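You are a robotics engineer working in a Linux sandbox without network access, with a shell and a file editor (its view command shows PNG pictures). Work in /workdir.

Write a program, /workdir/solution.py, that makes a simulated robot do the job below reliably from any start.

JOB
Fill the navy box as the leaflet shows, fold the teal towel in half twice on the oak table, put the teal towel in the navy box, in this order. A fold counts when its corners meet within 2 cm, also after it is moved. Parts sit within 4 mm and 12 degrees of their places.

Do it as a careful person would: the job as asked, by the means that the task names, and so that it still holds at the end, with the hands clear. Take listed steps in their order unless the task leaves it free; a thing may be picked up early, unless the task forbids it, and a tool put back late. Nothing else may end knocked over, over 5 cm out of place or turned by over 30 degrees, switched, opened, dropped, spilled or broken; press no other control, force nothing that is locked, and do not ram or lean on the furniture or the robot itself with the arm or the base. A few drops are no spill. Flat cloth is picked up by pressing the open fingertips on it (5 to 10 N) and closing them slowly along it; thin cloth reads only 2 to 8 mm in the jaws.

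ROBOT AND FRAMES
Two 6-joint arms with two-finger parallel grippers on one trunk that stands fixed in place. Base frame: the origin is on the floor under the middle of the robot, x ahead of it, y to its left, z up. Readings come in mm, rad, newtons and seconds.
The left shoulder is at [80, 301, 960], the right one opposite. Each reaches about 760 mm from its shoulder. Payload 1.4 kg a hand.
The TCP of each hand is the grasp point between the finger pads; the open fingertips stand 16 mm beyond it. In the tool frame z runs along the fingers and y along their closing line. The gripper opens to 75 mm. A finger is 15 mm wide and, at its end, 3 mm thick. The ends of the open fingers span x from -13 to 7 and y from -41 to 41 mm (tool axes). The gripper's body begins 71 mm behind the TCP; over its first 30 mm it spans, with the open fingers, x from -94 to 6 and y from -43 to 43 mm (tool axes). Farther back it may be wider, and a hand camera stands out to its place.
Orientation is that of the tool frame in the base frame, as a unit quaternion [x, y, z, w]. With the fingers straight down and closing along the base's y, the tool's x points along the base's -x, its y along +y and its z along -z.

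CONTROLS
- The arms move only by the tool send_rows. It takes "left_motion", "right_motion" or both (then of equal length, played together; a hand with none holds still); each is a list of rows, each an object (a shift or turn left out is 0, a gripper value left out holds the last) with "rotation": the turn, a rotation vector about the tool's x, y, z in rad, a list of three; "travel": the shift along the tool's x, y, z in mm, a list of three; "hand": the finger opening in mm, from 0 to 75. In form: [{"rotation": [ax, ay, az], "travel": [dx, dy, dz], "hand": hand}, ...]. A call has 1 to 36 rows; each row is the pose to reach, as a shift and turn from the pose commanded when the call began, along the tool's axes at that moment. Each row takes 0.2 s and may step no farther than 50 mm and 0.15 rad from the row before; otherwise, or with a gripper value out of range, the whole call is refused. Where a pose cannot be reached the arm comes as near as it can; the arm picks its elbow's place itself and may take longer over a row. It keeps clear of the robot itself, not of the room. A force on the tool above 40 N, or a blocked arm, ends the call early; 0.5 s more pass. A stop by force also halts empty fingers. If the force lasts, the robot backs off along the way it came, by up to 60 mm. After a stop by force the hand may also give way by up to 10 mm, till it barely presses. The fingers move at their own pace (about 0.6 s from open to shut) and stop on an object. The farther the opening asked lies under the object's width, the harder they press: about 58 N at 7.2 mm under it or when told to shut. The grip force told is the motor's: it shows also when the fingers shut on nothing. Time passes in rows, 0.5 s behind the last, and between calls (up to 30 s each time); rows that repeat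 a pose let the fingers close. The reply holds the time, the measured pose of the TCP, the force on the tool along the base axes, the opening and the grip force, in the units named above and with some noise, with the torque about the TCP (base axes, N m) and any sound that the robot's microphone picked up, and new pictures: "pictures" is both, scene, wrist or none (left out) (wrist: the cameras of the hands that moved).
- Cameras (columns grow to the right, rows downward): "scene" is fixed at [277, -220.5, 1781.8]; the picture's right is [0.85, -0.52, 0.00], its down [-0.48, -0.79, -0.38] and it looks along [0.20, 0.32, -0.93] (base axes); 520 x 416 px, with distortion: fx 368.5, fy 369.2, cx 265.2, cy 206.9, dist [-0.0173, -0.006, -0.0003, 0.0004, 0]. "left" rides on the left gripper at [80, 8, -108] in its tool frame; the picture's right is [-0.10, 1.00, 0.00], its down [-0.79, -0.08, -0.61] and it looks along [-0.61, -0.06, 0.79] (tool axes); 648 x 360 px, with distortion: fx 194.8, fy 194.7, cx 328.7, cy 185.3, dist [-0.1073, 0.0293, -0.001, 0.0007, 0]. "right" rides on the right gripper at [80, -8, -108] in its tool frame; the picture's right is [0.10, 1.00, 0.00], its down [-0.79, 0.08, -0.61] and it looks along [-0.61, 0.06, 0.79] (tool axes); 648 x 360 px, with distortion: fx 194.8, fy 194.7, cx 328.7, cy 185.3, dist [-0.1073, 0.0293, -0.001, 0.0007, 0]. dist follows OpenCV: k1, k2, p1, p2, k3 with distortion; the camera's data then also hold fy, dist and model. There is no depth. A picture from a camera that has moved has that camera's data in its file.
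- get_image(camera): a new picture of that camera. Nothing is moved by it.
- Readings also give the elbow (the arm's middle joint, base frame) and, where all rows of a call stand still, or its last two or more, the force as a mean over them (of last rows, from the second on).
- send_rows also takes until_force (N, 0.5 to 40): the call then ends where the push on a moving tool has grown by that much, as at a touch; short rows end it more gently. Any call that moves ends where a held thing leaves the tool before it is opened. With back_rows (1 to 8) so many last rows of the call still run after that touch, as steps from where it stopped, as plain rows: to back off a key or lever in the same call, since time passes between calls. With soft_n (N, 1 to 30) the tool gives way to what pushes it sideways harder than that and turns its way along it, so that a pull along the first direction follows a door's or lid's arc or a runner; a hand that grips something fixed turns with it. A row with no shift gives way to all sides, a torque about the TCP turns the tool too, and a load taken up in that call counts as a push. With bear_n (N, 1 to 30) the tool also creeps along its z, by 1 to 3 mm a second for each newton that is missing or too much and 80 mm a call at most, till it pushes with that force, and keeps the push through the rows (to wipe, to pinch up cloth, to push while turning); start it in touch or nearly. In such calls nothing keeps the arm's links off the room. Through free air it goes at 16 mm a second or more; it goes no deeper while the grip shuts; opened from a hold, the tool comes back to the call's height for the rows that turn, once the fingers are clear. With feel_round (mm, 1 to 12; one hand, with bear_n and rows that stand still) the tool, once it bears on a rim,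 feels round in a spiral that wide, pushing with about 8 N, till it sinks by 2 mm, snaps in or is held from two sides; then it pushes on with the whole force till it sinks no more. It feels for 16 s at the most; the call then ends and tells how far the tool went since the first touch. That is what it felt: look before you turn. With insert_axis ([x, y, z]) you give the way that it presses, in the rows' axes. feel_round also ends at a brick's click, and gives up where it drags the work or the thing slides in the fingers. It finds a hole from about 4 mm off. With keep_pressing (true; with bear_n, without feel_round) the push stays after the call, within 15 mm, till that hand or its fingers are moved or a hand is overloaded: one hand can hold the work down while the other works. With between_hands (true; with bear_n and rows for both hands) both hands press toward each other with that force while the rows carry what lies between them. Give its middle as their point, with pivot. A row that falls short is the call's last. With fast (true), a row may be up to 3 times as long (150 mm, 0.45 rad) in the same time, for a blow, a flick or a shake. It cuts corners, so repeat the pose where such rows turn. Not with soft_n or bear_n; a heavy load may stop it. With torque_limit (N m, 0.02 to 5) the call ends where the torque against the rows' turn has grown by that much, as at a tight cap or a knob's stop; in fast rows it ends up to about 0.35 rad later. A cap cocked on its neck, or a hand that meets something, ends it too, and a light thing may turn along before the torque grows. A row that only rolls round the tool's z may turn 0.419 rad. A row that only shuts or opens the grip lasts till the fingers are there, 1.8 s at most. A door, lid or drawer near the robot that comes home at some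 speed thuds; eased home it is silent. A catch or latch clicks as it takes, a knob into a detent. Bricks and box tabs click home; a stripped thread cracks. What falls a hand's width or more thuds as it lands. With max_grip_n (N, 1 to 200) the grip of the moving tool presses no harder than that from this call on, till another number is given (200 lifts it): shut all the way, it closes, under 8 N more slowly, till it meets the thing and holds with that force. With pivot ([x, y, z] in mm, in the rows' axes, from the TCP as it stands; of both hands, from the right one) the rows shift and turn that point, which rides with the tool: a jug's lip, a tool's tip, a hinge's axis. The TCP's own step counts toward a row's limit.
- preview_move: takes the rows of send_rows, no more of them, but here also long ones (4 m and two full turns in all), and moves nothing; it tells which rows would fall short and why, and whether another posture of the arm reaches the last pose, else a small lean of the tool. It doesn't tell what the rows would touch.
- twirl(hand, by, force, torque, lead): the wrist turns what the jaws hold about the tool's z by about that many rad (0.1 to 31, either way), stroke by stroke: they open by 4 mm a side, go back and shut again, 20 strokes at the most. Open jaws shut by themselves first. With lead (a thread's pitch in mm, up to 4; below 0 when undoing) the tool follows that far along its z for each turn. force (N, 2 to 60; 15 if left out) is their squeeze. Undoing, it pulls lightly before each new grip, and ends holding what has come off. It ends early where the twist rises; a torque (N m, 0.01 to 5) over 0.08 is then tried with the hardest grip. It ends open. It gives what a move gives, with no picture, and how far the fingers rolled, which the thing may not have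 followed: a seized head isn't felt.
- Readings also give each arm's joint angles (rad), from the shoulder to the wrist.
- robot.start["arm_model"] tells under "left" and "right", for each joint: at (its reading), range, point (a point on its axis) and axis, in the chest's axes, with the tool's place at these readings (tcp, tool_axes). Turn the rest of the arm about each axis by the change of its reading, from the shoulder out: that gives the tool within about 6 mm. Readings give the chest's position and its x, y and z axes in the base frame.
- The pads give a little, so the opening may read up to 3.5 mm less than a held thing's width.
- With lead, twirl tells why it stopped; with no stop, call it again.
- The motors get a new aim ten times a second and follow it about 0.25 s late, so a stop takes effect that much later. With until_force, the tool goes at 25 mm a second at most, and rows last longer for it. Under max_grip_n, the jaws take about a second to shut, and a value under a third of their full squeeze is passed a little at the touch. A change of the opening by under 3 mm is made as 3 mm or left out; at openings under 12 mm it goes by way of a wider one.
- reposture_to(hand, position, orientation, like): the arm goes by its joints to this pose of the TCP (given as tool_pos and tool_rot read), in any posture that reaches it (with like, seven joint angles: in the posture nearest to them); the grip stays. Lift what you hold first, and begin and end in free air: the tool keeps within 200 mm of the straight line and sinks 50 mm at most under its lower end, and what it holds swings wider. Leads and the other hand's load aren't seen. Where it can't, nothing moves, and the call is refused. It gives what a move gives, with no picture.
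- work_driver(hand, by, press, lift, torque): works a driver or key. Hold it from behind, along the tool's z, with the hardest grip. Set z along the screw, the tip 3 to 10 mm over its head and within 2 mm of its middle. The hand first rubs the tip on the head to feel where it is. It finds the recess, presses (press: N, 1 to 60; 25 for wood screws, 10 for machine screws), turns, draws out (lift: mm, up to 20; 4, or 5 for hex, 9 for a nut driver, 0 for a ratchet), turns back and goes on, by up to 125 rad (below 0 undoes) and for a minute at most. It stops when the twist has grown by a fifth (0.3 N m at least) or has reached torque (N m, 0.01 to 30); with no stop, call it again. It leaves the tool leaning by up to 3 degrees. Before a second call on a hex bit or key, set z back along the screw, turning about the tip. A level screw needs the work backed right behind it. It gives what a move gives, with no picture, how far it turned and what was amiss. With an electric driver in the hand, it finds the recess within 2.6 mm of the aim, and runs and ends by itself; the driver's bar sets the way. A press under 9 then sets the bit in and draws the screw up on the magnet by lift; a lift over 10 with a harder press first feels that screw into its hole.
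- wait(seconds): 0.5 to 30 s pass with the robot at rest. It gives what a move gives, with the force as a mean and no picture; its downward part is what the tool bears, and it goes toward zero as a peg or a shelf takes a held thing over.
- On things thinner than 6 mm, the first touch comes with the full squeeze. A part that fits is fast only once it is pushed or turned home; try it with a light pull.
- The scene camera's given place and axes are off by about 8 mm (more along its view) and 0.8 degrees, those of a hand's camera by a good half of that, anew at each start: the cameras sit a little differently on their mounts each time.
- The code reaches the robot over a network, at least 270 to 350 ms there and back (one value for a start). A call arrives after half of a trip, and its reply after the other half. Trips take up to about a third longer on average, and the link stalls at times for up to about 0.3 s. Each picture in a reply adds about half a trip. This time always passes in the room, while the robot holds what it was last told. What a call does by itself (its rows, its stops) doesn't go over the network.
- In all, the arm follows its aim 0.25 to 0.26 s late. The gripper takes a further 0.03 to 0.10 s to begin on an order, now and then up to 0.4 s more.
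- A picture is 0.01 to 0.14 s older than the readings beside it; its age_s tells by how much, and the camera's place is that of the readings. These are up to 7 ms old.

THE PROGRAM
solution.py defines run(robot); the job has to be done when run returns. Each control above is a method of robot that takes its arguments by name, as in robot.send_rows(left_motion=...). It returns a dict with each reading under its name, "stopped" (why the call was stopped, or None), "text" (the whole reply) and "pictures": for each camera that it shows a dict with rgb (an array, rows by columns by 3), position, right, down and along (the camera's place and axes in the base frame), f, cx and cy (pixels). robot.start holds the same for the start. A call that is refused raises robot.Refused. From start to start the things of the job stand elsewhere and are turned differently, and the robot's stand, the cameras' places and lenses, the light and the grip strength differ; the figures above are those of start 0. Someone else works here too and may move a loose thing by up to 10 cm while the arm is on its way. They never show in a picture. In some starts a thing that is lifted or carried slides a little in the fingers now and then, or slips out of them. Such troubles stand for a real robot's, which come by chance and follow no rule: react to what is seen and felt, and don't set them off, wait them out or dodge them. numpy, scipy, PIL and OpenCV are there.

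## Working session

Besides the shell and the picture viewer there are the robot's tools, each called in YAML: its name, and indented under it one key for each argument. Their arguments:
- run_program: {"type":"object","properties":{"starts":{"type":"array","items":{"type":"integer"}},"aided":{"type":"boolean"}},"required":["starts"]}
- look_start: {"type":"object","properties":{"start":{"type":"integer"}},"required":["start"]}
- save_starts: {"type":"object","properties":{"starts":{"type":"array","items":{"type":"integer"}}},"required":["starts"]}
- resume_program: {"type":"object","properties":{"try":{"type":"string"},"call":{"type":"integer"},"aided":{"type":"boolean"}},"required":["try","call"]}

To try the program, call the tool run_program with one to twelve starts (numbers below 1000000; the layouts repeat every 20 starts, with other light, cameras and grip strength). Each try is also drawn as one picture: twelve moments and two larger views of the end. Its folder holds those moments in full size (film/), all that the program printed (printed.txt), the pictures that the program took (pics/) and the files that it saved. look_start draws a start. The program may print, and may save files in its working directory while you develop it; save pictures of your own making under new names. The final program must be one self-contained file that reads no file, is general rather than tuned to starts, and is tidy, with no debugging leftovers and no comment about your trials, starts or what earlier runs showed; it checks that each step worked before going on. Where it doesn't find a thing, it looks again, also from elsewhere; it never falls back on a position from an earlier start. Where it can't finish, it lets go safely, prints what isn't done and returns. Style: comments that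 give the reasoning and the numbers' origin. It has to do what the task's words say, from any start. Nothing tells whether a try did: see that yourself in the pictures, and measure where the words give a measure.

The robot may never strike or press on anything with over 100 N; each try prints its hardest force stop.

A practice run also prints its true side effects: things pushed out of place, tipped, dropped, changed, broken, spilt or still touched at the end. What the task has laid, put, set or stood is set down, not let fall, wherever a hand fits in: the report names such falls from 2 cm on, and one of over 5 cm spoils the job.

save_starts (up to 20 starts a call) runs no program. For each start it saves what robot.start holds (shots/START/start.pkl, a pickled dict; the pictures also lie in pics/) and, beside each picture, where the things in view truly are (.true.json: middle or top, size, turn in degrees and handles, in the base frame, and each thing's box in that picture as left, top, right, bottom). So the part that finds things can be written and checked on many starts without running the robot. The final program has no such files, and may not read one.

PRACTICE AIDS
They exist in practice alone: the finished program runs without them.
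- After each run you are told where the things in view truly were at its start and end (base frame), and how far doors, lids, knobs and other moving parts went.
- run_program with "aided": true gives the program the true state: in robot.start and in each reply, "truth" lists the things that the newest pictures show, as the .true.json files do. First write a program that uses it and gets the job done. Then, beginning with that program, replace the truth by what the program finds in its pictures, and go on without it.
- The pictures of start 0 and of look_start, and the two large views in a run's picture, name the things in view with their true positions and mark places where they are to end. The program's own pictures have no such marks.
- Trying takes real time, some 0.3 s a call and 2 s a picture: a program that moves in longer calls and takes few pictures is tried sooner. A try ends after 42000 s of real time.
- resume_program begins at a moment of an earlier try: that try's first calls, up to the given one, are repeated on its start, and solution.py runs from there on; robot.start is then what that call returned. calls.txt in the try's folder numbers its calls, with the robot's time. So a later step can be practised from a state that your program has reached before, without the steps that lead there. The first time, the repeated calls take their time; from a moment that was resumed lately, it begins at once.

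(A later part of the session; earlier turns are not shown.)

```bash
cd /workdir && cat src/40_rig.py src/50_bench.py
```

```text
# ---------------------------------------------------------------- moving the arms

ROW_SHIFT = 38.0  # mm and
ROW_TURN = 0.12   # rad to a row, which leaves room for the lead under the limits of 50 and 0.15
MAX_ROWS = 36
WIDE_OPEN = 75.0
# Dry friction leaves a moving joint about this far behind its aim.
JOINT_LAG = np.array([0.0025, 0.0065, 0.006, 0.0035, 0.002, 0.002])
JOINT_STIFFNESS = np.array([80e3, 80e3, 80e3, 10e3, 10e3, 10e3])  # N mm for each rad off its aim
SAFE_Z = TABLE_Z + 120  # the TCP's height at which the fingers clear the tees by 2 cm
REACH_MARGIN = 0.06     # rad to spare in every joint


class Trouble(Exception):
    """A step that could not be done; the text says which."""


def paced(path, speed):
    """Poses, a row apart, along path(share). The pace builds up and dies down over two rows,
    as the soft joints would swing after a sudden start."""
    shares = np.linspace(0, 1, 41)
    poses = [path(share) for share in shares]
    steps = np.array([a.twist_to(b) for a, b in zip(poses, poses[1:])])
    cost = np.r_[0, np.cumsum(np.maximum(np.linalg.norm(steps[:, :3], axis=1) / ROW_TURN,
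                                         np.linalg.norm(steps[:, 3:], axis=1) / speed) + 1e-9)]
    pace = np.ones(math.ceil(cost[-1]) + (cost[-1] > 1))
    if len(pace) > 2:
        pace[[0, -1]] = 0.5
    return [path(share) for share in np.interp(np.cumsum(pace) / pace.sum() * cost[-1], cost, shares)]


def holding(point, R, at):
    """The tool pose with axes R that brings its own point `at` to a point."""
    return Pose(point - R @ at, R)


class Arm:
    """One arm. Its methods take true poses; a row is what the joints should then read."""

    def __init__(self, rig, side):
        self.rig, self.side = rig, side
        self.halted()
        self.adrift = False
        self.barred = []  # joint angles that the robot would not go to, for its own body

    def halted(self):
        """A stop has set the aim to about where the arm is."""
        self.aim = forward(self.side, self.joints)[0]
        self.wanted, self.lead = self.joints, np.zeros(6)
        self.droop = np.zeros(6)  # the twist by which the aim must lie off to bear a load
        self.push = 0.0           # N that the fingertips are to press down with
        self.adrift = True

    def _reading(self, name):
        return self.rig.reply[f"{self.side}_{name}"]

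    @property
    def joints(self):
        return joints_of(self.side, self._reading("joint angles"))

    @property
    def pose(self):
        return self.rig.survey.tool(self.side, self.joints)

    @property
    def opening(self):
        return float(self._reading("gripper_width"))

    @property
    def force(self):
        return np.array(self.rig.reply.get(f"{self.side}_mean force", self._reading("ft_force")))

    def bearing(self, point):
        x, y, _ = point - SHOULDER[self.side]
        return math.atan2(y, x)

    def slack(self, pose):
        q = self.rig.survey.joints_for(self.side, pose)
        return min(joint_slack(q), stand_gap(self.side, q) / 100, *(norm(q - bar) - 0.15 for bar in self.barred))

    def eased(self, pose, about=FINGERTIP, margin=REACH_MARGIN):
        """The pose, leant away from or toward the arm's foot no farther than its reach needs."""
        point = pose @ about
        axis = unit(np.cross(point - SHOULDER[self.side], UP))
        tried = []
        for angle in sorted(np.arange(-30, 65) * 0.02, key=abs):
            leant = holding(point, turn(axis * angle) @ pose.R, about)
            tried.append((self.slack(leant), leant))
            if tried[-1][0] >= margin:
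                break
        return max(tried, key=lambda option: option[0])[1]

    def row(self, pose):
        q = self.rig.survey.joints_for(self.side, pose)
        if joint_slack(q) < -0.02:
            raise Trouble(f"the {self.side} arm cannot reach {np.round(pose.p)}")
        return q

    def line(self, q0, q1, speed=ROW_SHIFT):
        """Rows along a straight line."""
        start, end = forward(self.side, q0)[0], forward(self.side, q1)[0]
        rows = [inverse(self.side, pose) for pose in paced(lambda share: start.blend(end, share), speed)]
        return rows if min(map(joint_slack, rows)) > -0.022 else self.swing(q0, q1, speed)

    def swing(self, q0, q1, speed=ROW_SHIFT):
        """Rows round the arm's foot: bearing, distance, height and the wrist's joints change
        evenly. Unlike a straight line, this stays within reach and within the joints' ranges."""
        side = self.side
        p0, p1 = ((forward(side, q)[0].p - SHOULDER[side]) @ about_z(q[0]) for q in (q0, q1))

        def path(share):
            q = q0 + (q1 - q0) * share
            by_joints = forward(side, q)[0]
            even = Pose(SHOULDER[side] + about_z(q[0]) @ (p0 + (p1 - p0) * share), by_joints.R)
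            return by_joints.blend(even, np.clip(joint_slack(inverse(side, even)) / 0.04 + 0.5, 0, 1))

        return [inverse(side, pose) for pose in paced(path, speed)]

    def route(self, pose, height=SAFE_Z):
        """Rows up to a height, round to above a pose and down to it."""
        now = self.rig.survey.tool(self.side, self.wanted)
        rows = [self.wanted]
        if now.p[2] < height - 5:
            rows += self.line(rows[-1], self.row(self.eased(now.at_height(height))))
        if pose.p[2] < height - 5:
            rows += self.swing(rows[-1], self.row(self.eased(pose.at_height(height))))
            return rows[1:] + self.line(rows[-1], self.row(pose), 25)
        return rows[1:] + self.swing(rows[-1], self.row(pose))

    def aim_for(self, q):
        """The pose to ask for: each joint is led by its lag, the way it is going, and by as
        much as it yields under the push. Merely aiming lower would make the soft wrist skid."""
        self.lead = np.clip(self.lead + (q - self.wanted) * 10, -JOINT_LAG, JOINT_LAG)
        self.wanted = q
        tool, points, axes = forward(self.side, q)
        levers = np.cross(axes, tool @ FINGERTIP - points)[:, 2]
        return forward(self.side, q + self.lead - self.push * levers / JOINT_STIFFNESS)[0].nudged(self.droop)

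    def play(self, rows, opening=None, **options):
        return self.rig.play({self: (rows, opening)}, **options)

    def move(self, pose, speed=ROW_SHIFT, opening=None):
        return self.play(self.line(self.wanted, self.row(self.eased(pose, margin=0.0)), speed), opening)

    def travel(self, pose, opening=None, height=SAFE_Z):
        self.droop = np.zeros(6)
        whole = self.play(self.route(pose, height), opening)
        if whole and self.adrift:
            self.anchor()
        return whole

    def grip(self, opening, **options):
        """Work the fingers. The lead is taken back, or the joints would creep on toward it."""
        self.lead = np.zeros(6)
        return self.play([self.wanted], opening, **options)

    def anchor(self):
        """Rows count from the last aim, which a stop leaves unknown by some millimetres.
        A move by the joints to where the arm already is sets it anew."""
        q = self.joints
        aim = forward(self.side, q)[0]
        try:
            self.rig.reply = self.rig.robot.reposture_to(
                hand=self.side, position=aim.p.tolist(), like=list(self._reading("joint angles")),
                orientation=Rotation.from_matrix(aim.R).as_quat().tolist())
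        except self.rig.robot.Refused:
            return
        self.aim, self.wanted, self.lead, self.adrift = aim, q, np.zeros(6), False

    def settle(self, pose, within, back=0.0):
        """In free air: if the TCP has missed its place, aim off by as much. Friction holds a
        joint that is to turn back, so for fine work the hand comes down again from `back`."""
        miss = self.pose.twist_to(pose)
        if norm(miss[3:]) > within:
            self.droop = self.droop + miss
            high, low = self.row(self.eased(pose.raised(back), margin=0.0)), self.wanted
            self.play([high, high] + self.line(high, low, 5))

    def approach(self, pose, speed, within=2.0):
        """Lower the open fingers round a thing. Tells whether they got there freely: closing on
        something that they stand on would wedge them with great force."""
        if not self.move(pose, speed) or self.force[2] > 4 and self.pose.p[2] > pose.p[2] + 3:
            return False
        if norm(self.pose.p - pose.p) < 9:
            self.settle(pose, within, 9)
        return norm(self.pose.p - pose.p) < 4.5

    def set_down(self):
        """Lower what the fingers hold till it touches, let go and rise."""
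        if self._reading("finger_force") > 5:
            self.droop = np.zeros(6)
            low = self.row(self.eased(self.pose.at_height(TABLE_Z + 18)))
            self.play(self.line(self.wanted, low, 5), 0, until_force=8)
            self.grip(min(self.opening + 24, WIDE_OPEN))
            self.move(self.pose.raised(60), 15)

    def needs(self, view, seen):
        """A point or pose in a picture just taken, as this arm's readings need it."""
        return self.pose @ view.tool.inv() @ seen

    def look(self):
        return self.rig.look(self.side)


class Rig:
    """The robot, its last reply and what has been learnt about its errors."""

    def __init__(self, robot):
        self.robot = robot
        self.reply = robot.start
        self.survey = Survey()
        self.left, self.right = Arm(self, "left"), Arm(self, "right")
        self.arms = {"left": self.left, "right": self.right}

    def play(self, tracks, **options):
        """Send each arm its rows and its opening, one number or one to a row. The shorter
        track waits at its end. Tells whether all rows were run."""
        steps, last = [], {arm: arm.aim for arm in tracks}
        for k in range(max(len(rows) for rows, _ in tracks.values())):
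            aims = {arm: arm.aim_for(rows[min(k, len(rows) - 1)]) for arm, (rows, _) in tracks.items()}
            twists = [last[arm].twist_to(aims[arm]) for arm in tracks]
            pieces = 1 + int(max(max(norm(t[:3]) / 0.145, norm(t[3:]) / 48) for t in twists))
            steps += [(k, {arm: last[arm].blend(aims[arm], (n + 1) / pieces) for arm in tracks})
                      for n in range(pieces)]
            last = aims
        for first in range(0, len(steps), MAX_ROWS):
            chunk = steps[first:first + MAX_ROWS]
            motions = {}
            for arm, (_, opening) in tracks.items():
                rows = motions[f"{arm.side}_motion"] = []
                for k, aims in chunk:
                    step = arm.aim.inv() @ aims[arm]
                    rows.append({"rotation": turn_vector(step.R).tolist(), "travel": step.p.tolist()})
                    if opening is not None:
                        rows[-1]["hand"] = float(np.ravel(opening)[min(k, np.size(opening) - 1)])
                arm.aim = chunk[-1][1][arm]
            self.reply = self.robot.send_rows(**motions, **options)
            for arm in tracks:
                if re.search(f"{arm.side} hand out of reach.*robot's body", self.reply["text"]):
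                    arm.barred.append(arm.joints)
            if self.reply["stopped"] or "out of reach" in self.reply["text"]:
                # A stop holds both arms where they are, also one that had no rows.
                for arm in self.arms.values() if self.reply["stopped"] else tracks:
                    arm.halted()
                return False
        return True

    def look(self, name):
        view = View(name, self.robot.get_image(camera=name)["pictures"][name])
        if name != "scene":
            view.joints, view.opening = self.arms[name].joints, self.arms[name].opening
        return self.survey.place(view)


# ---------------------------------------------------------------- keeping track of the table

def box_distance(points, pose, low, high):
    """Distance of points from a box that spans low to high in the frame of a pose."""
    local = pose.inv() @ points
    return np.linalg.norm(np.maximum(np.maximum(low - local, local - high), 0), axis=-1)


def hand_spheres(opening):
    """Spheres round the upper fingers, the gripper's body and the camera: x, y, z, radius."""
    fingers = [(x, sign * (opening / 2 + radius / 2), z, radius) for sign in (1, -1)
               for x, z, radius in ((-1, 8, 8), (-7, -12, 13), (-16, -42, 20))]
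    body = [(x, y, -90, 22) for x in (-15, -72) for y in (-22, 22)]
    return np.array(fingers + body + [(88, 0, -118, 26)], float)


class Bench:
    """Where the things stand, kept up to date from the pictures, and how to get at them."""

    def __init__(self, robot):
        self.rig = Rig(robot)
        self.survey = self.rig.survey
        self.marks = {}    # the box and the block
        self.balls = {}    # each ball's middle
        self.towel = None  # the open towel's pose
        self.filler = self.fetcher = None  # the arm on the box's side, and the other

    @property
    def box(self):
        return self.marks["box"].pose

    @property
    def block(self):
        return self.marks["block"].pose

    def raised_hand(self, arm, bearing, distance):
        """A pose 22 cm over the table, from which the hand's camera overlooks much of it."""
        return arm.eased(Pose(SHOULDER[arm.side] + about_z(bearing) @ [distance, 0, 0], hand_axes(bearing, 0.25)))

    def park(self, *arms, bearing=1.0):
        """Fold arms back to their own sides, out of each other's way and the scene camera's."""
        tracks = {}
        for arm in arms or self.rig.arms.values():
            pose = self.raised_hand(arm, bearing if arm.side == "left" else -bearing, 270)
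            if norm(arm.pose.p - pose.p) > 40:
                tracks[arm] = (arm.route(pose), None)
        if tracks:
            self.rig.play(tracks)

    def make_way_for(self, arm):
        other = self.rig.right if arm is self.rig.left else self.rig.left
        self.park(other)

    def overviews(self):
        """Pictures of the whole table, from ever other places."""
        self.park()
        yield self.rig.look("scene")
        self.park(bearing=0.0)
        yield self.rig.look("scene")
        for arm, outward in ((self.rig.left, 1), (self.rig.right, -1)):
            self.make_way_for(arm)
            for bearing in (0.0, -0.6, 0.6):
                arm.travel(self.raised_hand(arm, bearing * outward, 380), WIDE_OPEN)
                yield arm.look()

    def search(self, finders):
        """Run finders (by the name of their thing) over the overviews until each has a result."""
        found = {}
        for view in self.overviews():
            results = {name: find(view) for name, find in finders.items() if name not in found}
            found.update({name: result for name, result in results.items() if result is not None})
            if len(found) == len(finders):
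                return found
        raise Trouble("cannot find the " + " or the ".join(name for name in finders if name not in found))

    def over(self, arm, point, height, heading=0.0, lean=0.0):
        """A pose from which the camera has a point in clear view, short of the fingertips.
        The heading counts from the arm's bearing."""
        R = hand_axes(arm.bearing(point) + heading, lean)
        sight = np.array([15.0, 0.0, height])
        return arm.eased(holding(point, R, sight), sight)

    def look_round(self):
        """Find all things, then learn each arm's errors from the thing on its side."""
        finders = {"box": find_box, "block": find_block, "towel": lambda view: find_towel(view, TOWEL_SIZE)}
        found = self.search(finders)
        self.towel = found["towel"]
        box_is_left = found["box"].p[1] > found["block"].p[1]
        self.filler, self.fetcher = (self.rig.left, self.rig.right)[::1 if box_is_left else -1]
        self.calibrate(self.filler, "box", found["box"] @ [-90, 0, INSERT_TOP])
        self.calibrate(self.fetcher, "block", found["block"] @ [0, 0, BLOCK_TOP])
        # The scene camera sees both things, which ties the two arms into one frame.
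        self.park()
        view = self.rig.look("scene")
        for mark in self.marks.values():
            sighting = mark.spot(view, 60)
            if sighting:
                self.survey.learn(view, mark, *sighting)
        found = self.search({"towel": finders["towel"],
                             **{colour: partial(find_ball, colour=colour) for colour in BALL_CUPS}})
        self.towel = found.pop("towel")
        self.balls = {colour: self.resting(ball, view.pose.p) for colour, ball in found.items()}

    def resting(self, ball, eye):
        """A ball's distance is hard to see; so move it along the line of sight to where it rests."""
        height = TABLE_Z + BALL_R + LAYER * within(self.towel.inv() @ ball, 0, TOWEL_SIZE)
        if within(self.box.inv() @ ball, 0, BOX_SIZE[:2]):
            on_insert = (self.box.inv() @ ball)[0] < INSERT_END
            height = TABLE_Z + BALL_R + (INSERT_TOP if on_insert else BOX_FLOOR)
        for cup in [self.block @ cup for cup in BLOCK_CUPS] + [self.box @ cup for cup in BALL_CUPS.values()]:
            if norm((ball - cup)[:2]) < 22:
                height = cup[2] + BALL_SEATED
        return eye + (ball - eye) * (height - eye[2]) / (ball - eye)[2]

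    def calibrate(self, arm, name, point):
        """Look at a landmark with the wrist turned several ways, so that the joints' errors can
        be told apart; until then the hand may be off by 5 cm, and stays high. Then look at the
        fingers against the towel."""
        edges, find = LANDMARKS[name]
        self.make_way_for(arm)
        for height, heading, lean in ((190, 0.0, 0.0), (160, 0.9, 0.1), (160, -0.9, 0.1), (190, 0.0, 0.55)):
            arm.travel(self.over(arm, point, height, heading, lean), WIDE_OPEN)
            view = arm.look()
            pose = None if name in self.marks else find(view)
            mark = Landmark(edges, pose) if pose else self.marks.get(name)
            sighting = mark and mark.spot(view, 36, 4 if self.survey.count(arm.side) < 3 else 2)
            if sighting:
                self.marks[name] = mark
                self.survey.learn(view, mark, *sighting)
        if self.survey.count(arm.side) < 2:
            raise Trouble(f"the {arm.side} hand's camera cannot make out the {name}")
        found, side = [], np.sign(point[1] - self.towel.p[1])
        for x, y, heading in ((-60, 60, 0.0), (-50, 20, 0.3), (-80, 40, -0.3), (-30, 0, 0.0),
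                              (0, 100, 0.0), (-20, 110, 0.3), (10, 80, -0.3)):
            pose = self.over(arm, self.towel @ [x, y * side, 0], 75, heading, 0.0)
            if arm.slack(pose) < REACH_MARGIN:
                continue
            arm.travel(pose, WIDE_OPEN, TABLE_Z + 75)
            view = arm.look()
            found += self.survey.sight_fingers(view)
            sighting = self.marks[name].spot(view, 16, 2)
            if sighting:
                self.survey.learn(view, self.marks[name], *sighting)
            if len(found) == 2:
                break
        if found:
            self.survey.shift_camera(arm.side, np.mean(found, 0))

    def watch(self, arm, name):
        """Look at the box or the block from where the arm is. Gives the picture and the thing's
        pose as this arm's readings need it, or None if it is not in sight."""
        view, mark = arm.look(), self.marks[name]
        balls = self.balls.values()
        sighting = mark.spot(view, balls=balls) or mark.spot(view, 24, balls=balls)
        if not sighting:
            pose = LANDMARKS[name][1](view)
            mark = pose and self.landmark(name, pose)
            sighting = mark and mark.spot(view, 16, balls=balls)
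            if not sighting:
                return view, None
        found = view.pose @ sighting[0].inv()
        # The arms are known to 3 mm; if the thing is farther off, it has been moved.
        shift = self.marks[name].pose.twist_to(found)
        if norm(shift[3:5]) > 6 or abs(shift[2]) > 0.03:
            mark = self.landmark(name, found)
        self.marks[name] = mark
        self.survey.learn(view, mark, *sighting)
        return view, arm.needs(view, mark.pose)

    def find_again(self, name):
        """Seek the box or the block in the overviews. They are good to a centimetre, so what
        was known before holds if they agree with it."""
        pose = self.search({name: LANDMARKS[name][1]})[name]
        if norm((pose.p - self.marks[name].pose.p)[:2]) > 20:
            self.marks[name] = self.landmark(name, pose)

    def landmark(self, name, pose):
        """A fresh landmark that stands level, on the table or on the towel."""
        on_cloth = name == "block" and within(self.towel.inv() @ pose.p, 0, TOWEL_SIZE)
        level = Pose(pose.p, about_z(pose.yaw)).at_height(TABLE_Z + LAYER * on_cloth)
        return Landmark(LANDMARKS[name][0], level, Landmark.ON_CLOTH if on_cloth else Landmark.ON_TABLE)

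    def visit(self, arm, name, pose_for, opening=None, height=SAFE_Z):
        """Go to a pose that depends on where the box or the block stands, and follow the thing
        if it has been moved. Gives what watch gives and that pose, corrected alike; or nothing
        but None where the way was cut short."""
        self.make_way_for(arm)
        for _ in range(4):
            before = self.marks[name].pose
            pose = pose_for(before)
            if not arm.travel(pose, opening, height):
                return None, None, None
            view, here = self.watch(arm, name)
            if here is None:
                self.find_again(name)
            elif norm(here.p - before.p) < 12:
                return view, here, here @ before.inv() @ pose
        raise Trouble(f"lost sight of the {name}")

    def room(self, pose, opening, but=None):
        """The least distance of the hand from the box, the block and the balls but one."""
        spheres = hand_spheres(opening)
        points = pose @ spheres[:, :3]
        gaps = [points[:, 2] - TABLE_Z,
                box_distance(points, self.box, BOX_SIZE * [-0.5, -0.5, 0], BOX_SIZE * [0.5, 0.5, 0.6]),
                box_distance(points, self.box, np.array([-140, -110, 0]), np.array([-125, 110, 78])),
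                box_distance(points, self.block, BLOCK_SIZE * [-0.5, -0.5, 0], BLOCK_SIZE * [0.5, 0.5, 0.7]),
                box_distance(points, self.block, np.array([-116, -57, 0]), np.array([102, -17, 78]))]
        gaps += [np.linalg.norm(points - ball, axis=1) - BALL_R
                 for colour, ball in self.balls.items() if colour != but]
        return float((np.array(gaps) - spheres[:, 3]).min())


LANDMARKS = {"box": (box_edges, find_box), "block": (block_edges, find_block)}
```

```bash
cd /workdir && cat src/60_balls.py src/65_parts.py src/90_run.py
```

```text
# ---------------------------------------------------------------- the balls

# A ball is held near the fingertips, which then stay 3 mm over the rim of a cup.
BALL_IN_HAND = np.array([-1.0, 0.0, 8.5])
BALL_OPENING = 64.0
BALL_GRIP = 40.0  # N


def ball_axes(arm, middle, room=lambda pose: 20.0):
    """The tool axes that take a ball most nearly from above and with most room, and their
    cost; None if it is out of reach."""
    best = (math.inf, None)
    for lean in np.radians(sorted(range(-32, 58, 4), key=abs)):
        for heading in np.radians([0, 15, -15, 30, -30, 50, -50, 70, -70, 90, -90]):
            cost = abs(lean) + 0.1 * abs(heading)
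            R = hand_axes(arm.bearing(middle) + heading, lean)
            pose = holding(middle, R, BALL_IN_HAND)
            if cost < best[0] and min(arm.slack(pose), arm.slack(pose.raised(45))) > REACH_MARGIN:
                cost += max(0, 8 - room(pose)) * 0.08
                if cost < best[0]:
                    best = (cost, R)
    return best


class Balls:
    """Brings the balls to their cups. What the filling arm cannot reach, the other arm hands
    over by way of a cup of the block."""

    def __init__(self, bench):
        self.bench = bench

    def axes(self, arm, colour, middle):
        return ball_axes(arm, middle, partial(self.bench.room, opening=BALL_OPENING, but=colour))

    def lies_in(self, colour, cup):
        return norm((self.bench.balls[colour] - cup)[:2]) < 16

    def free_block_cups(self):
        return [cup for cup in BLOCK_CUPS
                if not any(self.lies_in(colour, self.bench.block @ cup) for colour in self.bench.balls)]

    def look_again(self, arm, colour):
        """Update a ball's place: from the hand if it is still about, else from the overviews.
        Gives the place as this arm's readings need it, if the hand saw it."""
        bench, ball = self.bench, self.bench.balls[colour]
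        in_block = any(self.lies_in(colour, bench.block @ cup) for cup in BLOCK_CUPS)
        view, block = bench.watch(arm, "block") if in_block else (arm.look(), None)
        found = find_ball(view, colour, ball, 45)
        if found is None:
            found = find_ball(view, colour, np.r_[ball[:2], TABLE_Z + BALL_R], 150)
        if found is None:
            bench.balls.update(bench.search({colour: partial(find_ball, colour=colour)}))
            return None
        bench.balls[colour] = bench.resting(found, view.pose.p)
        # Without a landmark, the arm's own height is less sure than the ball's distance.
        return arm.needs(view, found if block is None else bench.balls[colour])

    def held(self, arm):
        return 36 < arm.opening < 47

    def pick(self, arm, colour):
        bench = self.bench
        bench.make_way_for(arm)
        middle = bench.balls[colour]
        R = self.axes(arm, colour, middle)[1]
        if R is None:
            raise Trouble(f"the {colour} ball lies out of reach")
        arm.travel(holding(middle, R, BALL_IN_HAND).raised(48), BALL_OPENING)
        found = self.look_again(arm, colour)
        if found is None or norm(found - middle) > 18:
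            return False
        grasp = holding(found, R, BALL_IN_HAND)
        arm.move(grasp.raised(32), 12)
        found = self.look_again(arm, colour)
        if found is None or norm(found - middle) > 22:
            return False
        # A leaning finger reaches lower with its front corner, so it stays that much higher.
        grasp = holding(found, R, BALL_IN_HAND).raised(5 * norm(R[:2, 2]))
        if arm.approach(arm.eased(grasp, BALL_IN_HAND, 0.0), 8, 3.0):
            arm.grip(0, max_grip_n=BALL_GRIP)
            if self.held(arm) and arm.move(grasp.raised(30), 12) and self.held(arm):
                return True
        arm.move(grasp.raised(45), 15, BALL_OPENING)
        return False

    def put(self, arm, colour, name, cup):
        """Set the held ball into a cup of the box or the block."""
        bench = self.bench
        seat = cup + UP * BALL_SEATED

        def pose_for(thing):
            R = self.axes(arm, colour, thing @ seat)[1]
            if R is None:
                raise Trouble(f"the {name} stands out of reach")
            return holding(thing @ seat, R, BALL_IN_HAND)

        view, here, _ = bench.visit(arm, name, lambda thing: pose_for(thing).raised(55), 0, SAFE_Z + 10)
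        if here is not None and self.held(arm):
            # The ball may have slid in the fingers; the picture tells where it is now.
            seen = find_ball(view, colour, view.tool @ BALL_IN_HAND, 12)
            slid = np.zeros(3) if seen is None else seen - view.tool @ BALL_IN_HAND
            rest = holding(here @ seat - slid, arm.pose.R, BALL_IN_HAND)
            rest = arm.eased(rest, BALL_IN_HAND)
            arm.play(arm.line(arm.wanted, arm.row(rest.raised(10)), 14)
                     + arm.line(arm.row(rest.raised(10)), arm.row(rest.raised(1)), 4))
            arm.grip(58)
            arm.move(rest.raised(55), 18, 58)
        elif self.held(arm):
            return self.put(arm, colour, name, cup)
        else:
            arm.grip(BALL_OPENING)
        bench.balls[colour] = bench.marks[name].pose @ seat
        self.look_again(arm, colour)

    def stow(self, colour):
        """One go at setting a ball in an outer cup of the block, where it is out of the way."""
        cups = [cup for cup in self.free_block_cups() if norm(cup - BLOCK_CUPS[1]) > 1]
        if cups and self.pick(self.bench.fetcher, colour):
            self.put(self.bench.fetcher, colour, "block", cups[0])

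    def box(self, colour):
        bench, cup = self.bench, BALL_CUPS[colour]
        for _ in range(9):
            if self.lies_in(colour, bench.box @ cup):
                return
            own, other = (self.axes(arm, colour, bench.balls[colour])[0] for arm in (bench.filler, bench.fetcher))
            relayed = any(self.lies_in(colour, bench.block @ seat) for seat in BLOCK_CUPS)
            if own < math.inf and (relayed or own < max(other, 0.7)):
                if self.pick(bench.filler, colour):
                    self.put(bench.filler, colour, "box", cup)
            else:
                relay = min(self.free_block_cups(), key=lambda seat: sum(
                    ball_axes(arm, bench.block @ seat)[0] for arm in (bench.filler, bench.fetcher)))
                if self.pick(bench.fetcher, colour):
                    self.put(bench.fetcher, colour, "block", relay)
        raise Trouble(f"the {colour} ball is not in its cup")


# ---------------------------------------------------------------- tees, repairer and marker

FLOOR = 6.0  # the height of the holes' floors, alike in the block and in the insert
PART_OPENING = 26.0
TEE_LENGTH = 70.0


class Part:
    """A part with its hole in the block and in the box. A flat one is held by its faces.
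    Its key point is its top; that of the marker, a disc, is its middle."""

    def __init__(self, name, stock, slot, length, flat, disc=False):
        self.name, self.stock, self.slot, self.length, self.flat, self.disc = name, stock, slot, length, flat, disc
        self.width = 4.0 if flat else 12.0
        # The pads take the upper 17 mm of a part; that leaves them 5 mm over the insert.
        self.in_hand = np.array([-1.5, 0.0, 21.0 if disc else -1.0])

    def key(self, hole):
        return np.array([hole[0], hole[1], FLOOR + (self.length / 2 if self.disc else self.length)])

    def shows(self, view, box):
        """Whether a picture shows the part's top where it is when the part stands in the box."""
        top = np.r_[self.slot[:2], FLOOR + self.length]
        if not self.flat:
            return tee_head(view, box @ top, 8) is not None
        # The repairer's faces mirror the insert. Its top edge, like the marker's, is a line that
        # is less green than what lies 7 mm to either side; the part may lean by 6 mm.
        lines = redness(view.colours(view.project(box @ (top + grid(13, 1.0) * [1, 0.5, 0])))).reshape(27, 27)
        ridge = np.median(lines[7:-7] - np.maximum(lines[:-14], lines[14:]), 1)
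        return ridge.max() > 0.15

    def axes(self, arm, block, box):
        """The cost and the tool axes (block frame, box frame) for taking and placing it; None
        if there are none. To stay upright, all but the disc need one and the same lean."""
        def ways(thing, hole):
            point = thing @ self.key(hole)
            headings = np.radians([90, -90]) if self.flat else arm.bearing(point) - thing.yaw + np.radians([0, 30, -30])
            for lean in np.radians([0, -6, 6, -12, 12, -18, 18, 24, 30, 36]):
                for heading in headings:
                    pose = holding(point, thing.R @ hand_axes(heading, lean), self.in_hand)
                    if min(arm.slack(pose), arm.slack(pose.raised(35))) > REACH_MARGIN:
                        yield heading, lean

        # A flat part turned about is as good, but left as it stood if that costs little.
        options = [((abs(take[1]) + abs(place[1])) / 2 + 0.2 * (self.flat and take[0] != place[0]), take, place)
                   for take, place in itertools.product(ways(block, self.stock), ways(box, self.slot))
                   if self.disc or take[1] == place[1]]
        if not options:
            return math.inf, None, None
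        cost, take, place = min(options, key=lambda option: option[0])
        return cost, hand_axes(*take), hand_axes(*place)


# The farthest tee goes first: the fingers' slanting backs would meet one that stood beyond.
PARTS = [Part(f"tee {k + 1}", stock, hole, TEE_LENGTH, False)
         for k, (stock, hole) in enumerate(zip(STOCK_TEES[::-1], TEE_HOLES))]
PARTS += [Part("pitch repairer", STOCK_REPAIRER, REPAIRER_SLOT, 72.0, True),
          Part("ball marker", STOCK_MARKER, MARKER_SLOT, 40.0, True, disc=True)]


def tee_head(view, near, reach):
    """The middle of a tee's top face, within reach of a point at its height, or None. Seen from
    above, the head is a disc 12 mm wide that is much redder than what lies round it."""
    spots = near - UP * 2 + grid(reach, 0.5)
    disc, ring = np.vstack([circle(2, 5), circle(4.5, 12)]), circle(8, 16)
    inner, outer = (redness(view.colours(view.project(spots[:, None] + offsets @ facing(view, near))))
                    for offsets in (disc, ring))
    score = np.minimum(inner, 0.8).mean(1) - np.clip(outer, 0.25, 0.8).mean(1)
    best = (score > score.max() - 0.015) & (np.linalg.norm(spots - spots[score.argmax()], axis=1) < 5)
    return spots[best].mean(0) + UP * 2 if score.max() > 0.18 else None


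def tee_tip(view, top, tip):
    """Follow a held tee's shaft over the insert to its end. Gives that pixel, or None."""
    start, end = view.project([top, tip])
    along = unit(end - start) * view.scale(tip)
    side = np.array([-along[1], along[0]])
    # A strip of the picture round the supposed tip, in steps of 0.2 mm, with the shaft lengthwise.
    ahead, aside = np.arange(-26, 32, 0.2), np.arange(-14, 14.1, 0.2)
    strip = view.colours(end + ahead[:, None, None] * along + aside[:, None] * side)
    ground = is_green(strip)
    if ground.mean() < 0.3:
        return None
    red, green, _ = channels(strip)
    # The first measure is zero on the insert, lit or shaded, and in a hole; the second is zero
    # on the tee (its green is 0.6 of its red), so that a lit side does not shift the outline.
    orange = red - np.median(red[ground] / green[ground]) * green
    cover = 1 - (green - 0.6 * red) / np.median((green - 0.6 * red)[ground])
    # The end has 10 mm of shaft behind it and none ahead of it or beside it.
    behind, front = (ndimage.uniform_filter(orange, (size, 20), origin=(origin, 0), mode="nearest")
                     for size, origin in ((51, 25), (21, -10)))
    beside = np.maximum(np.roll(behind, 28, 1), np.roll(behind, -28, 1))
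    score = (behind - front - beside)[60:-25, 28:-28]
    row, column = np.add(np.unravel_index(score.argmax(), score.shape), (60, 28))
    profile = orange[row - 30:row + 20, column - 5:column + 6].mean(1)
    if score.max() < 12 or profile[-1] > profile[:12].mean() / 2:
        return None
    across = np.median(cover[row - 50:row - 10, column - 28:column + 29], 0)
    middle = aside[column - 28:column + 29][across > across.max() / 2].mean()
    last = row - 30 + np.flatnonzero(profile > profile[:12].mean() / 2)[-1]
    return end + ahead[last] * along + middle * side


def tip_in_hand(view, top, tip):
    """A tee swivels on its head between the pads. Gives its tip anew, in the tool's frame."""
    pixel = tee_tip(view, *(view.tool @ [top, tip]))
    if pixel is None:
        return tip
    ray, head = view.rays(pixel), view.tool @ top - view.pose.p
    beyond = math.sqrt(max(norm(tip - top) ** 2 - norm(np.cross(ray, head)) ** 2, 0))
    return view.tool.inv() @ (view.pose.p + ray * (ray @ head + beyond))


class Parts:
    """Moves the small parts from the block to their holes in the insert."""

    # Where a flat part is tried if it does not go in: across its slot, then also along it.
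    NUDGES = [(0, 0), (0, 0), (0.9, 0), (-0.9, 0), (0, 1.5), (0, -1.5), (1.8, 0), (-1.8, 0),
              (0.9, 2), (-0.9, -2), (0.9, -2), (-0.9, 2), (0, 3.5), (0, -3.5), (2.7, 0), (-2.7, 0)]

    def __init__(self, bench):
        self.bench = bench
        self.arm = bench.filler

    def held(self, part):
        return max(part.width - 4, 1.0) < self.arm.opening < part.width + 2

    def take(self, part):
        """Draw a part from the block. Gives its two ends in the tool's frame, or None."""
        bench, arm = self.bench, self.arm

        def above(block):
            R = part.axes(arm, block, bench.box)[1]
            if R is None:
                raise Trouble(f"the {part.name} stands out of reach")
            return block @ holding(part.key(part.stock), R, part.in_hand).raised(32)

        view, here, hover = bench.visit(arm, "block", above, PART_OPENING, SAFE_Z + 10)
        if here is None:
            return None
        R, key = hover.R, part.key(part.stock)
        # A tee leans in its hole, so that its head may be 5 mm off, or far more after a slip.
        # It is sighted until it shows midway between the fingers, which then hide none of it.
        for _ in range(0 if part.flat else 3):
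            head = tee_head(view, bench.block @ key, 8)
            head = tee_head(view, bench.block @ key, 22) if head is None else head
            if head is None:
                return None
            key = bench.block.inv() @ head
            if abs((view.tool.inv() @ head)[1]) < 4:
                break
            arm.move(holding(here @ key, R, part.in_hand).raised(32), 8)
            view, seen = bench.watch(arm, "block")
            here = seen or here
        grasp = holding(here @ key, R, part.in_hand)
        if arm.approach(grasp, 8):
            # A leaning tee jams if it is pushed farther over, so it is righted as it is drawn.
            righting = here.R @ (part.key(part.stock) - key) * 0.7
            ends = arm.pose.inv() @ np.array([here @ key, here @ [*part.stock[:2], FLOOR] - righting])
            ends[:, 1] = 0  # the pads bring it into their middle plane
            arm.grip(0, max_grip_n=200)
            if self.held(part) and self.draw_out(grasp.shifted(righting)) and self.held(part):
                return ends
            if self.held(part):
                arm.move(grasp, 3)
        arm.grip(PART_OPENING)
        arm.move(grasp.raised(35), 12)
        return None

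    def draw_out(self, grasp):
        """Tells whether the part came free. If it jams, the arm sags under the block's 5 N."""
        arm = self.arm
        for height, speed in ((2, 4), (18, 5), (35, 10)):
            pose = grasp.raised(height)
            if not arm.move(pose, speed) or arm.force[2] < -2.2 and arm.pose.p[2] < pose.p[2] - 6:
                return False
        return True

    def insert(self, part, ends):
        """Find the hole by pecking: the part is lowered, and lifted again where it meets the
        insert, so that it is never dragged. Tells whether it went home."""
        bench, arm = self.bench, self.arm
        top, tip = ends

        def above(box):
            R = part.axes(arm, bench.block, box)[2]
            if R is None:
                raise Trouble("the box stands out of reach")
            return holding(box @ part.slot, box.R @ R, lowest(R)).raised(16)

        def lowest(R):
            return top - R.T @ UP * part.length / 2 if part.disc else tip

        view, here, hover = bench.visit(arm, "box", above, 0, TABLE_Z + 100 + part.length)
        if here is None:
            return False
        R = hover.R
        tip = lowest(R) if part.flat else tip_in_hand(view, top, tip)
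        offset = np.zeros(3)  # where the hand lands, less where it is sent
        for across, along in self.NUDGES:
            if not self.held(part):
                return False
            askew = np.cross(R @ unit(tip - top), -UP)
            if not part.flat and norm(askew) > 0.025:
                R = arm.eased(holding(bench.box @ part.slot, turn(askew) @ R, tip), tip).R
            nudge = np.array([across, along, 0]) * (1 if part.flat else 0.6)
            entry = holding(bench.box @ (part.slot + nudge) - offset, R, tip)
            if self.peck(entry, tip):
                return True
            view, here = bench.watch(arm, "box")
            if here is None:
                return False
            # The part now stands on the insert, so the picture tells exactly where its end is.
            landed = (view.tool @ tip - entry @ tip) * [1, 1, 0]
            offset = landed if norm(landed - offset) < 5 else offset
            pixel = None if part.flat else tee_tip(view, *(view.tool @ [top, tip]))
            end = view.tool @ tip if pixel is None else view.on_level(pixel, TABLE_Z + INSERT_TOP)
            tip = view.tool.inv() @ np.r_[end[:2], TABLE_Z + INSERT_TOP]
        return False

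    def peck(self, entry, tip):
        """Lower a part's tip through the entry, as long as it goes freely. Tells whether it is home.

        Friction and play leave the hand a millimetre or two off, according to the way each joint
        last moved. So every joint backs off first, and comes in the way that it will go down:
        then each peck lands off by the same amount, which can be allowed for."""
        arm = self.arm
        high, low, deep = (arm.row(entry.raised(height)) for height in (14, 4, -5))
        back = low - np.where(deep >= high, 1, -1) * np.maximum(np.abs(low - high), 0.014)
        lift = arm.row(arm.pose.raised(max(0, (entry.raised(10) @ tip - arm.pose @ tip)[2])))
        rows = arm.line(arm.wanted, lift, 8) + [back, back] + arm.line(back, low, 6) + [low]
        arm.play(rows + arm.line(low, deep, 3))
        # It goes on in stages, as the wrist would buckle under a part that stands on the rim.
        for depth, further in ((5, 11), (11, INSERT_TOP - FLOOR)):
            if (entry @ tip - arm.pose @ tip)[2] < depth - 2.5 or arm.force[2] > 4.5:
                return False
            arm.move(entry.raised(-further), 4)
        return (entry @ tip - arm.pose @ tip)[2] > 14

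    def in_place(self, part):
        """Whether the part is seen to stand in its hole, from either of two sides."""
        bench, arm = self.bench, self.arm
        for heading in (0.25, -0.25):
            def above(box):
                point = box @ part.slot
                return bench.over(arm, point, 100, box.yaw + heading - arm.bearing(point))

            view, here, _ = bench.visit(arm, "box", above, WIDE_OPEN)
            if here is not None and part.shows(view, bench.box):
                return True
        return False

    def box(self, part):
        arm, ends = self.arm, None
        for _ in range(6):
            if not self.held(part):
                ends = self.take(part)
            if ends is not None and (self.insert(part, ends) or not self.held(part)):
                arm.grip(PART_OPENING)
                arm.move(arm.pose.raised(35), 14)
                if self.in_place(part):
                    return
        raise Trouble(f"the {part.name} is not in its place")


# ---------------------------------------------------------------- the job

def steps(bench, carrier):
    """The steps in their order, each with the words for it."""
    def bring_block():
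        if carrier.needed():
            carrier.bring()

    return ([("look round", bench.look_round), ("bring the block within reach", bring_block)]
            + [(f"box the {colour} ball", lambda colour=colour: Balls(bench).box(colour)) for colour in BALL_CUPS]
            + [(f"box {part.name}", lambda part=part: Parts(bench).box(part)) for part in PARTS]
            + [("clear the towel", lambda: carrier.put_aside(Folder(bench).bed())),
               ("fold the towel twice and lay it in the box", lambda: Folder(bench).finish())])


def run(robot):
    bench = Bench(robot)
    carrier = Carrier(bench)
    job = steps(bench, carrier)
    tidying = [(f"empty the {side} hand", arm.set_down) for side, arm in bench.rig.arms.items()]
    tidying += [("put the block back", carrier.put_back), ("draw the arms back", bench.park)]
    undone = []
    for k, (words, step) in enumerate(job + tidying):
        # The job's steps have their order, so none is begun after one that failed.
        if undone and k < len(job):
            undone.append(words)
            continue
        try:
            step()
        except (Trouble, robot.Refused) as trouble:
            undone.append(f"{words} ({trouble})")
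    print("Not done: " + "; ".join(undone) if undone else "Done.")
```

```bash
cd /workdir && cat src/70_block.py src/75_cloth.py
```

```text
# ---------------------------------------------------------------- the block

class Carrier:
    """No arm reaches both the block and the box. So one arm carries the block to the open
    towel, where the other reaches it, and puts it back when it is empty."""

    OPENING = 44.0  # one finger in the middle cup, the other outside: 22 mm of wood between

    def __init__(self, bench):
        self.bench = bench
        self.home = None  # where the block stood before it was first taken

    @property
    def arm(self):
        return self.bench.fetcher

    def grasp(self, *places):
        """The lean needed to hold the block at all these places, and the tool's pose on it."""
        for lean in np.radians([0, 6, -6, 12, 18, 24]):
            grasp = holding(np.array([2.0 + 8 * lean, 59.0, 9.5]), hand_axes(0, lean), FINGERTIP)
            if all(self.arm.slack((place @ grasp).raised(lift)) > REACH_MARGIN + 0.03
                   for place in places for lift in (0, 45)):
                return abs(lean), grasp
        return math.inf, None

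    def effort(self, place):
        """How hard it is to empty the block at this place."""
        bench = self.bench
        costs = [part.axes(bench.filler, place, bench.box)[0] for part in PARTS[3:]]
        return sum(costs) / 2 if max(costs) == math.inf else sum(costs) / 2 + min(
            sum(ball_axes(arm, place @ cup)[0] for arm in (bench.filler, bench.fetcher)) for cup in BLOCK_CUPS[:2]) / 2

    def balls_in_way(self, goal):
        """The balls that the block would strike on its way, and one that fills its middle cup."""
        block = self.bench.block

        def in_way(ball):
            if within(block.inv() @ ball, 0, BLOCK_SIZE[:2]):
                return norm((ball - block @ BLOCK_CUPS[1])[:2]) < 16
            return any(box_distance(ball, block.blend(goal, share), -BLOCK_SIZE / 2, BLOCK_SIZE * [0.5, 0.5, 3])
                       < BALL_R + 6 for share in np.linspace(0.1, 1, 10))

        return [colour for colour, ball in self.bench.balls.items() if in_way(ball)]

    def station(self):
        """The best place for the block: well on the towel and clear of the box."""
        bench = self.bench
        corners = BLOCK_SIZE * [[0.5, 0.5, 0], [0.5, -0.5, 0], [-0.5, 0.5, 0], [-0.5, -0.5, 0]]
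        best = (math.inf, None)
        for swing in np.radians([0, -20, 20, -40, 40]):
            for x in (0, -25, 25, -50, -75, -95):
                for y in np.arange(-100, 101, 25):
                    place = Pose(bench.towel @ [x, y, LAYER], about_z(bench.box.yaw + swing))
                    cost = 0.3 * abs(swing) + 0.003 * abs(x + 25) + 0.5 * len(self.balls_in_way(place))
                    if cost < best[0] and np.abs(bench.box.inv() @ (place @ corners))[:, 1].min() > BOX_SIZE[1] / 2 + 30:
                        cost += self.grasp(bench.block, place)[0]
                        if cost < best[0]:
                            best = min(best, (cost + self.effort(place), place), key=lambda option: option[0])
        if best[1] is None:
            raise Trouble("no place for the block is within reach of both arms")
        return best[1]

    def held(self):
        return 19 < self.arm.opening < 30

    def carry(self, goal):
        """One go at carrying the block; wherever it ends, it is set down and let go."""
        bench, arm = self.bench, self.arm

        def above(block):
            grasp = self.grasp(block, goal)[1]
            if grasp is None:
                raise Trouble("the block stands out of reach")
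            return (block @ grasp).raised(45)

        _, here, hover = bench.visit(arm, "block", above, self.OPENING)
        if here is None:
            return
        self.home = self.home or bench.block
        taken = hover.raised(-45)
        arm.move(taken.raised(20), 14)
        arm.settle(taken.raised(20), 1.5, 9)
        if not arm.approach(taken, 5, 2.5):
            arm.move(taken.raised(45), 12)
            return
        arm.grip(0, max_grip_n=200)
        # It is carried just clear of the towel's edge, so that a slip does no harm.
        start, hold = bench.block, arm.pose.inv() @ here
        reached = start
        for share in (0, 0, 0.3, 0.65, 1):
            pose = start.blend(goal, share).at_height(TABLE_Z + 19) @ hold.inv()
            if not (self.held() and arm.move(pose, 22 if share else 7, 0)):
                break
            reached = start.blend(goal, share)
            arm.settle(pose, 3.0)
            hold = self.in_hand(hold)
        else:
            arm.move(goal.raised(7) @ hold.inv(), 6)
            arm.settle(goal.raised(7) @ hold.inv(), 3.0)
        if self.held():
            # As the table takes the weight, the droop goes out of the arm. Wood on wood strikes
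            # hard, so this is done at 12 mm a second.
            reached = bench.landmark("block", arm.pose @ hold).pose
            arm.droop = np.zeros(6)
            arm.play(arm.line(inverse(arm.side, arm.aim), arm.row(reached @ hold.inv()), 2.5), 0)
        arm.droop = np.zeros(6)
        arm.grip(self.OPENING)
        arm.move(arm.pose.raised(45), 12)
        bench.marks["block"] = bench.landmark("block", reached)
        for colour, ball in bench.balls.items():
            if within(start.inv() @ ball, 0, BLOCK_SIZE[:2]):
                bench.balls[colour] = bench.block @ (start.inv() @ ball)
        if bench.watch(arm, "block")[1] is None:
            bench.find_again("block")

    def in_hand(self, hold):
        """The block tips a little in the fingers; see how it now hangs from the tool."""
        view = self.arm.look()
        sighting = Landmark(block_edges, view.tool @ hold).spot(view, 6, 3)
        return view.tool.inv() @ view.pose @ sighting[0].inv() if sighting else hold

    def move_to(self, goal, close_enough):
        for _ in range(7):
            in_way = self.balls_in_way(goal)
            if in_way:
                Balls(self.bench).stow(in_way[0])
                continue
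            self.carry(goal)
            gap = self.bench.block.twist_to(goal)
            if norm(gap[3:5]) < close_enough and abs(gap[2]) < 0.12:
                return
        raise Trouble("the block could not be carried")

    def needed(self):
        return self.effort(self.bench.block) > 1.5

    def bring(self):
        self.move_to(self.station(), 15)

    def put_aside(self, bed):
        """Take the block off the towel, to its home or beyond: the hands need 5 cm between it
        and the towel's end, where that is to be folded."""
        bench = self.bench
        home = self.home or bench.block
        lack = TOWEL_SIZE[1] / 2 + 50 - (bed.inv() @ home @ (BLOCK_SIZE * grid(1, 1) / 2))[:, 1].min()
        places = [home.shifted(bed.R @ [x, share * max(lack, 0), 0]) for share in (1, 0.6, 0) for x in (0, -25, -50)]
        place = next((place for place in places if self.grasp(bench.block, place)[1]), home)
        if norm(place.p - bench.block.p) > 15:
            self.move_to(place, 15)

    def put_back(self):
        if self.home is not None:
            self.move_to(self.home, 12)


# ---------------------------------------------------------------- seeing and holding cloth

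class Lost(Exception):
    """The towel is not where it was thought to be, or no longer in the fingers."""


def rim_of_cloth(inner, outer):
    """Green less 0.9 of red is zero on wood, lit or shaded, so shadows make no edge."""
    step = (inner - outer) @ [-0.9, 1.0, 0.0]
    return step * 2, is_teal(inner) & ~is_teal(outer) & ~is_pale(outer) & (step > 10)


def with_stripes(teal, cells):
    """A map of teal cells, with the towel's white stripes filled in up to so many cells wide."""
    return cv2.morphologyEx(np.uint8(teal), cv2.MORPH_CLOSE, np.ones((cells + 1, cells + 1), np.uint8)) > 0


def cloth_outline(view):
    """The smallest oblong round the cloth in a picture: its pose, with x away from the robot,
    and its size. None if there is too little. The less it covers, the thicker it must lie."""
    layers = 2
    for _ in range(2):
        teal = is_teal(view.colours(view.project(TABLE_MAP + UP * LAYER * min(layers, 4))))
        patches = ndimage.label(with_stripes(ndimage.binary_opening(teal, np.ones((3, 3))), 6))[0]
        cells = TABLE_MAP[patches == np.bincount(patches[patches > 0], minlength=1).argmax()]
        layers = TOWEL_SIZE.prod() / (len(cells) * CELL ** 2)
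        if not 0.7 < layers < 12:
            return None
    middle, size, degrees = cv2.minAreaRect(np.float32(cells[:, :2]))
    quarters = round(degrees / 90)
    size = np.array(size)[::-1 if quarters % 2 else 1] + CELL / 2
    return Pose([*middle, TABLE_Z], about_z(math.radians(degrees - 90 * quarters))), size


def cloth_corner(view, frame, corner, reach):
    """A corner of the towel's outline, or None. It is sought within reach of `corner`, which is
    given in a frame that has the towel round its origin."""
    signs = np.sign(corner[:2])
    # Roughly, it is where cloth fills a square and bare strips lie beyond two of its sides.
    offsets, at = (grid(size, 2.0).reshape(size + 1, -1, 3) for size in (reach + 40, 40))
    offsets = offsets * [*signs, 1]
    points = frame @ (corner + offsets)
    pixels = view.project(points)
    shown, cloth = view.inside(pixels) & ~view.behind_hand(points), with_stripes(is_teal(view.colours(pixels)), 12)
    shares = np.array([cv2.filter2D(np.float32(layer & shown), -1, np.float32(area / area.sum()))[20:-20, 20:-20]
                       for layer, area in ((cloth, within(at, -13, (26, 26))),
                                           (~cloth, within(at, (4, -20), (8, 40))),
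                                           (~cloth, within(at, (-20, 9), (40, 18))))])
    score = shares.sum(0) * (shares.min(0) > 0.6)
    if score.max() < 2.3:
        return None
    rough = corner + offsets[20:-20, 20:-20].reshape(-1, 3)[score.argmax()]

    def draw(values):
        """The two edges up to 6 cm from the corner; values are its shift and their turns."""
        tip = rough + [values[0], values[1], 0]
        edges = []
        for axis, angle in enumerate(values[2:]):
            along, out = (about_z(angle)[:, k] * signs[k] for k in (axis, 1 - axis))
            edges.append(Outline.line(tip - along * 6, tip - along * 60, 24, out))
        return Outline.joined(edges).placed(frame).drawn(view)

    fit = fit_edges(view, draw, [4, 4, 0.08, 0.08], rim_of_cloth, (8, 4, 2))
    return frame @ (rough + [fit.values[0], fit.values[1], 0])


def between(left, right):
    """The level pose midway between two points, with its y toward the left one."""
    return Pose((left + right) / 2, about_z(math.atan2(right[0] - left[0], left[1] - right[1])))


def through(poses):
    """A path through these poses."""
    def path(share):
        k = min(int(share * (len(poses) - 1)), len(poses) - 2)
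        return poses[k].blend(poses[k + 1], share * (len(poses) - 1) - k)
    return path


class Pinch:
    """One hand's hold on a side edge of the towel. The inner finger presses on the cloth and
    stands still, so that the rest lies as it lay, while the outer one sweeps the edge up to it.
    The hand is placed by a spot: a level pose at the inner fingertip, facing away from the robot."""

    # By the number of layers: the opening, how far in the inner finger stands, the push (N) and
    # the steepest tilt. The hand tilts so that the outer finger is on the table, below them all.
    WAYS = {1: (40.0, 36.0, 7.0, 0.07), 2: (68.0, 58.0, 8.0, 0.42), 4: (54.0, 39.0, 8.0, 0.32)}

    def __init__(self, arm, inward, layers):
        self.arm, self.inward, self.layers = arm, inward, layers  # inward: 1 or -1, along the spot's y
        self.lean = self.heading = 0.0
        self.inset = None  # from the towel's near corner to the inner fingertip
        self.origin = None  # the spot where it took hold
        self.opening, self.bite, self.push, self.steepest = self.WAYS[layers]
        self.step = {1: 1.0, 2: 9.6, 4: 19.2}[layers]  # a finger squeezes a pile by a fifth
        self.creep = 6.0 * (layers == 4)
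        self.level = TABLE_Z + max(4.0, layers * LAYER / 2 + 1)
        self.width = 4.0 if layers == 1 else 8.0

    def finger(self, opening):
        """The inner fingertip's lowest corner, in the tool's frame."""
        return np.array([6.0 if self.lean > 0.05 else -4.0, self.inward * opening / 2, 16.0])

    @property
    def tip(self):
        return self.arm.pose @ self.finger(self.width)

    def pose(self, spot, tilt=0.0, opening=None):
        R = spot.R @ about_z(self.heading) @ about_x(self.inward * tilt) @ hand_axes(0, self.lean)
        return holding(spot.p, R, self.finger(opening or self.width))

    def astride(self, spot, opening):
        opening = max(opening, self.width + 3)
        tilt = min(math.asin(min(self.step / opening, 1)), self.steepest)
        return self.pose(spot.at_height(TABLE_Z + max(4, opening * math.sin(tilt) + 1)), tilt, opening)

    def spot(self, corner):
        """Where the inner finger belongs, for the pose of the towel's corner."""
        return (corner @ Pose(self.inset)).at_height(self.level)

    def plan(self, corner, depths):
        """Choose how far behind the corner to pinch, with a lean and a heading that the arm can
        take there. Gives their cost."""
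        ways = itertools.product(depths, np.arange(-0.6, 0.7, 0.05), (0.0, 0.2, -0.2, 0.4, -0.4, 0.6, -0.6))
        for cost, depth, self.lean, self.heading in sorted(
                (way[0] / 15 + abs(way[1] - 0.2) + 4 * abs(way[2]), *way) for way in ways):
            self.inset = np.array([depth, self.inward * self.bite * math.cos(self.heading), 0])
            spot = self.spot(corner)
            poses = self.astride(spot, self.opening), self.astride(spot, 0)
            if min(map(self.arm.slack, poses)) > REACH_MARGIN:
                return cost
        return math.inf

    def held(self):
        return 1.4 < self.arm.opening < 8 + 3 * self.layers

    def take(self, corner):
        """Come down beside the corner, press and close."""
        arm, spot = self.arm, self.spot(corner)
        self.origin, start = spot, self.astride(spot, self.opening)
        arm.move(start.raised(42), 20)
        arm.settle(start.raised(42), 1.5, 9)
        arm.move(start.raised(-3), 10)
        for _ in range(2):
            if arm.force[2] < self.push - 1.2:
                arm.push += self.push - max(arm.force[2], 0)
                arm.play([arm.wanted] * 2)
        self.inset = (corner.inv() @ (arm.pose @ self.finger(arm.opening))) * [1, 1, 0]
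        # Fingers that have stopped high stand on something else, and must not close.
        if arm.pose.p[2] < start.p[2] + 9:
            droop, push = arm.droop, arm.push
            # The robot stops if the cloth slips a little as it bunches up; then go on closing.
            for _ in range(3):
                openings = list(np.arange(arm.opening - 4, 3, -4)) + [0, 0]
                arm.droop, arm.push = droop, push
                poses = [self.astride(spot @ Pose([0, self.creep * (1 - opening / self.opening), 0]), opening)
                         for opening in openings]
                if arm.play([arm.row(pose.raised(-3)) for pose in poses], openings, max_grip_n=200):
                    break
        arm.droop, arm.push = np.zeros(6), 0.0
        if not self.held() or self.layers > 1 and arm.opening < 4 + self.layers / 2:
            raise Lost

    def rows(self, spots):
        """Rows for spots that may be tilted about their x."""
        tilts = [math.asin(spot.R[2, 1]) for spot in spots]
        poses = [self.pose(spot @ Pose(R=about_x(-tilt)), tilt) for spot, tilt in zip(spots, tilts)]
        return [self.arm.row(self.arm.eased(pose, self.finger(self.width), 0.02)) for pose in poses]

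    def release(self, *steps):
        """A track that lets go. Each step gives the opening, and how far the inner finger is by
        then to have gone outward and up."""
        arm = self.arm
        start = arm.rig.survey.tool(arm.side, arm.wanted)
        away = unit(start.R[:, 1] * [1, 1, 0]) * -self.inward
        steps = np.array([(self.width, 0, 0), *steps], float)
        openings, outs, ups = np.vstack([np.linspace(a, b, 5)[1:] for a, b in zip(steps, steps[1:])]).T
        poses = [start.shifted(away * ((opening - self.width) / 2 + out) + UP * up)
                 for opening, out, up in zip(openings, outs, ups)]
        return [arm.row(arm.eased(pose, margin=0.0)) for pose in poses], openings

    def rise(self):
        """A track that lifts the open fingers clear."""
        arm = self.arm
        return arm.line(arm.wanted, arm.row(arm.eased(arm.pose.raised(80))), 15), None
```

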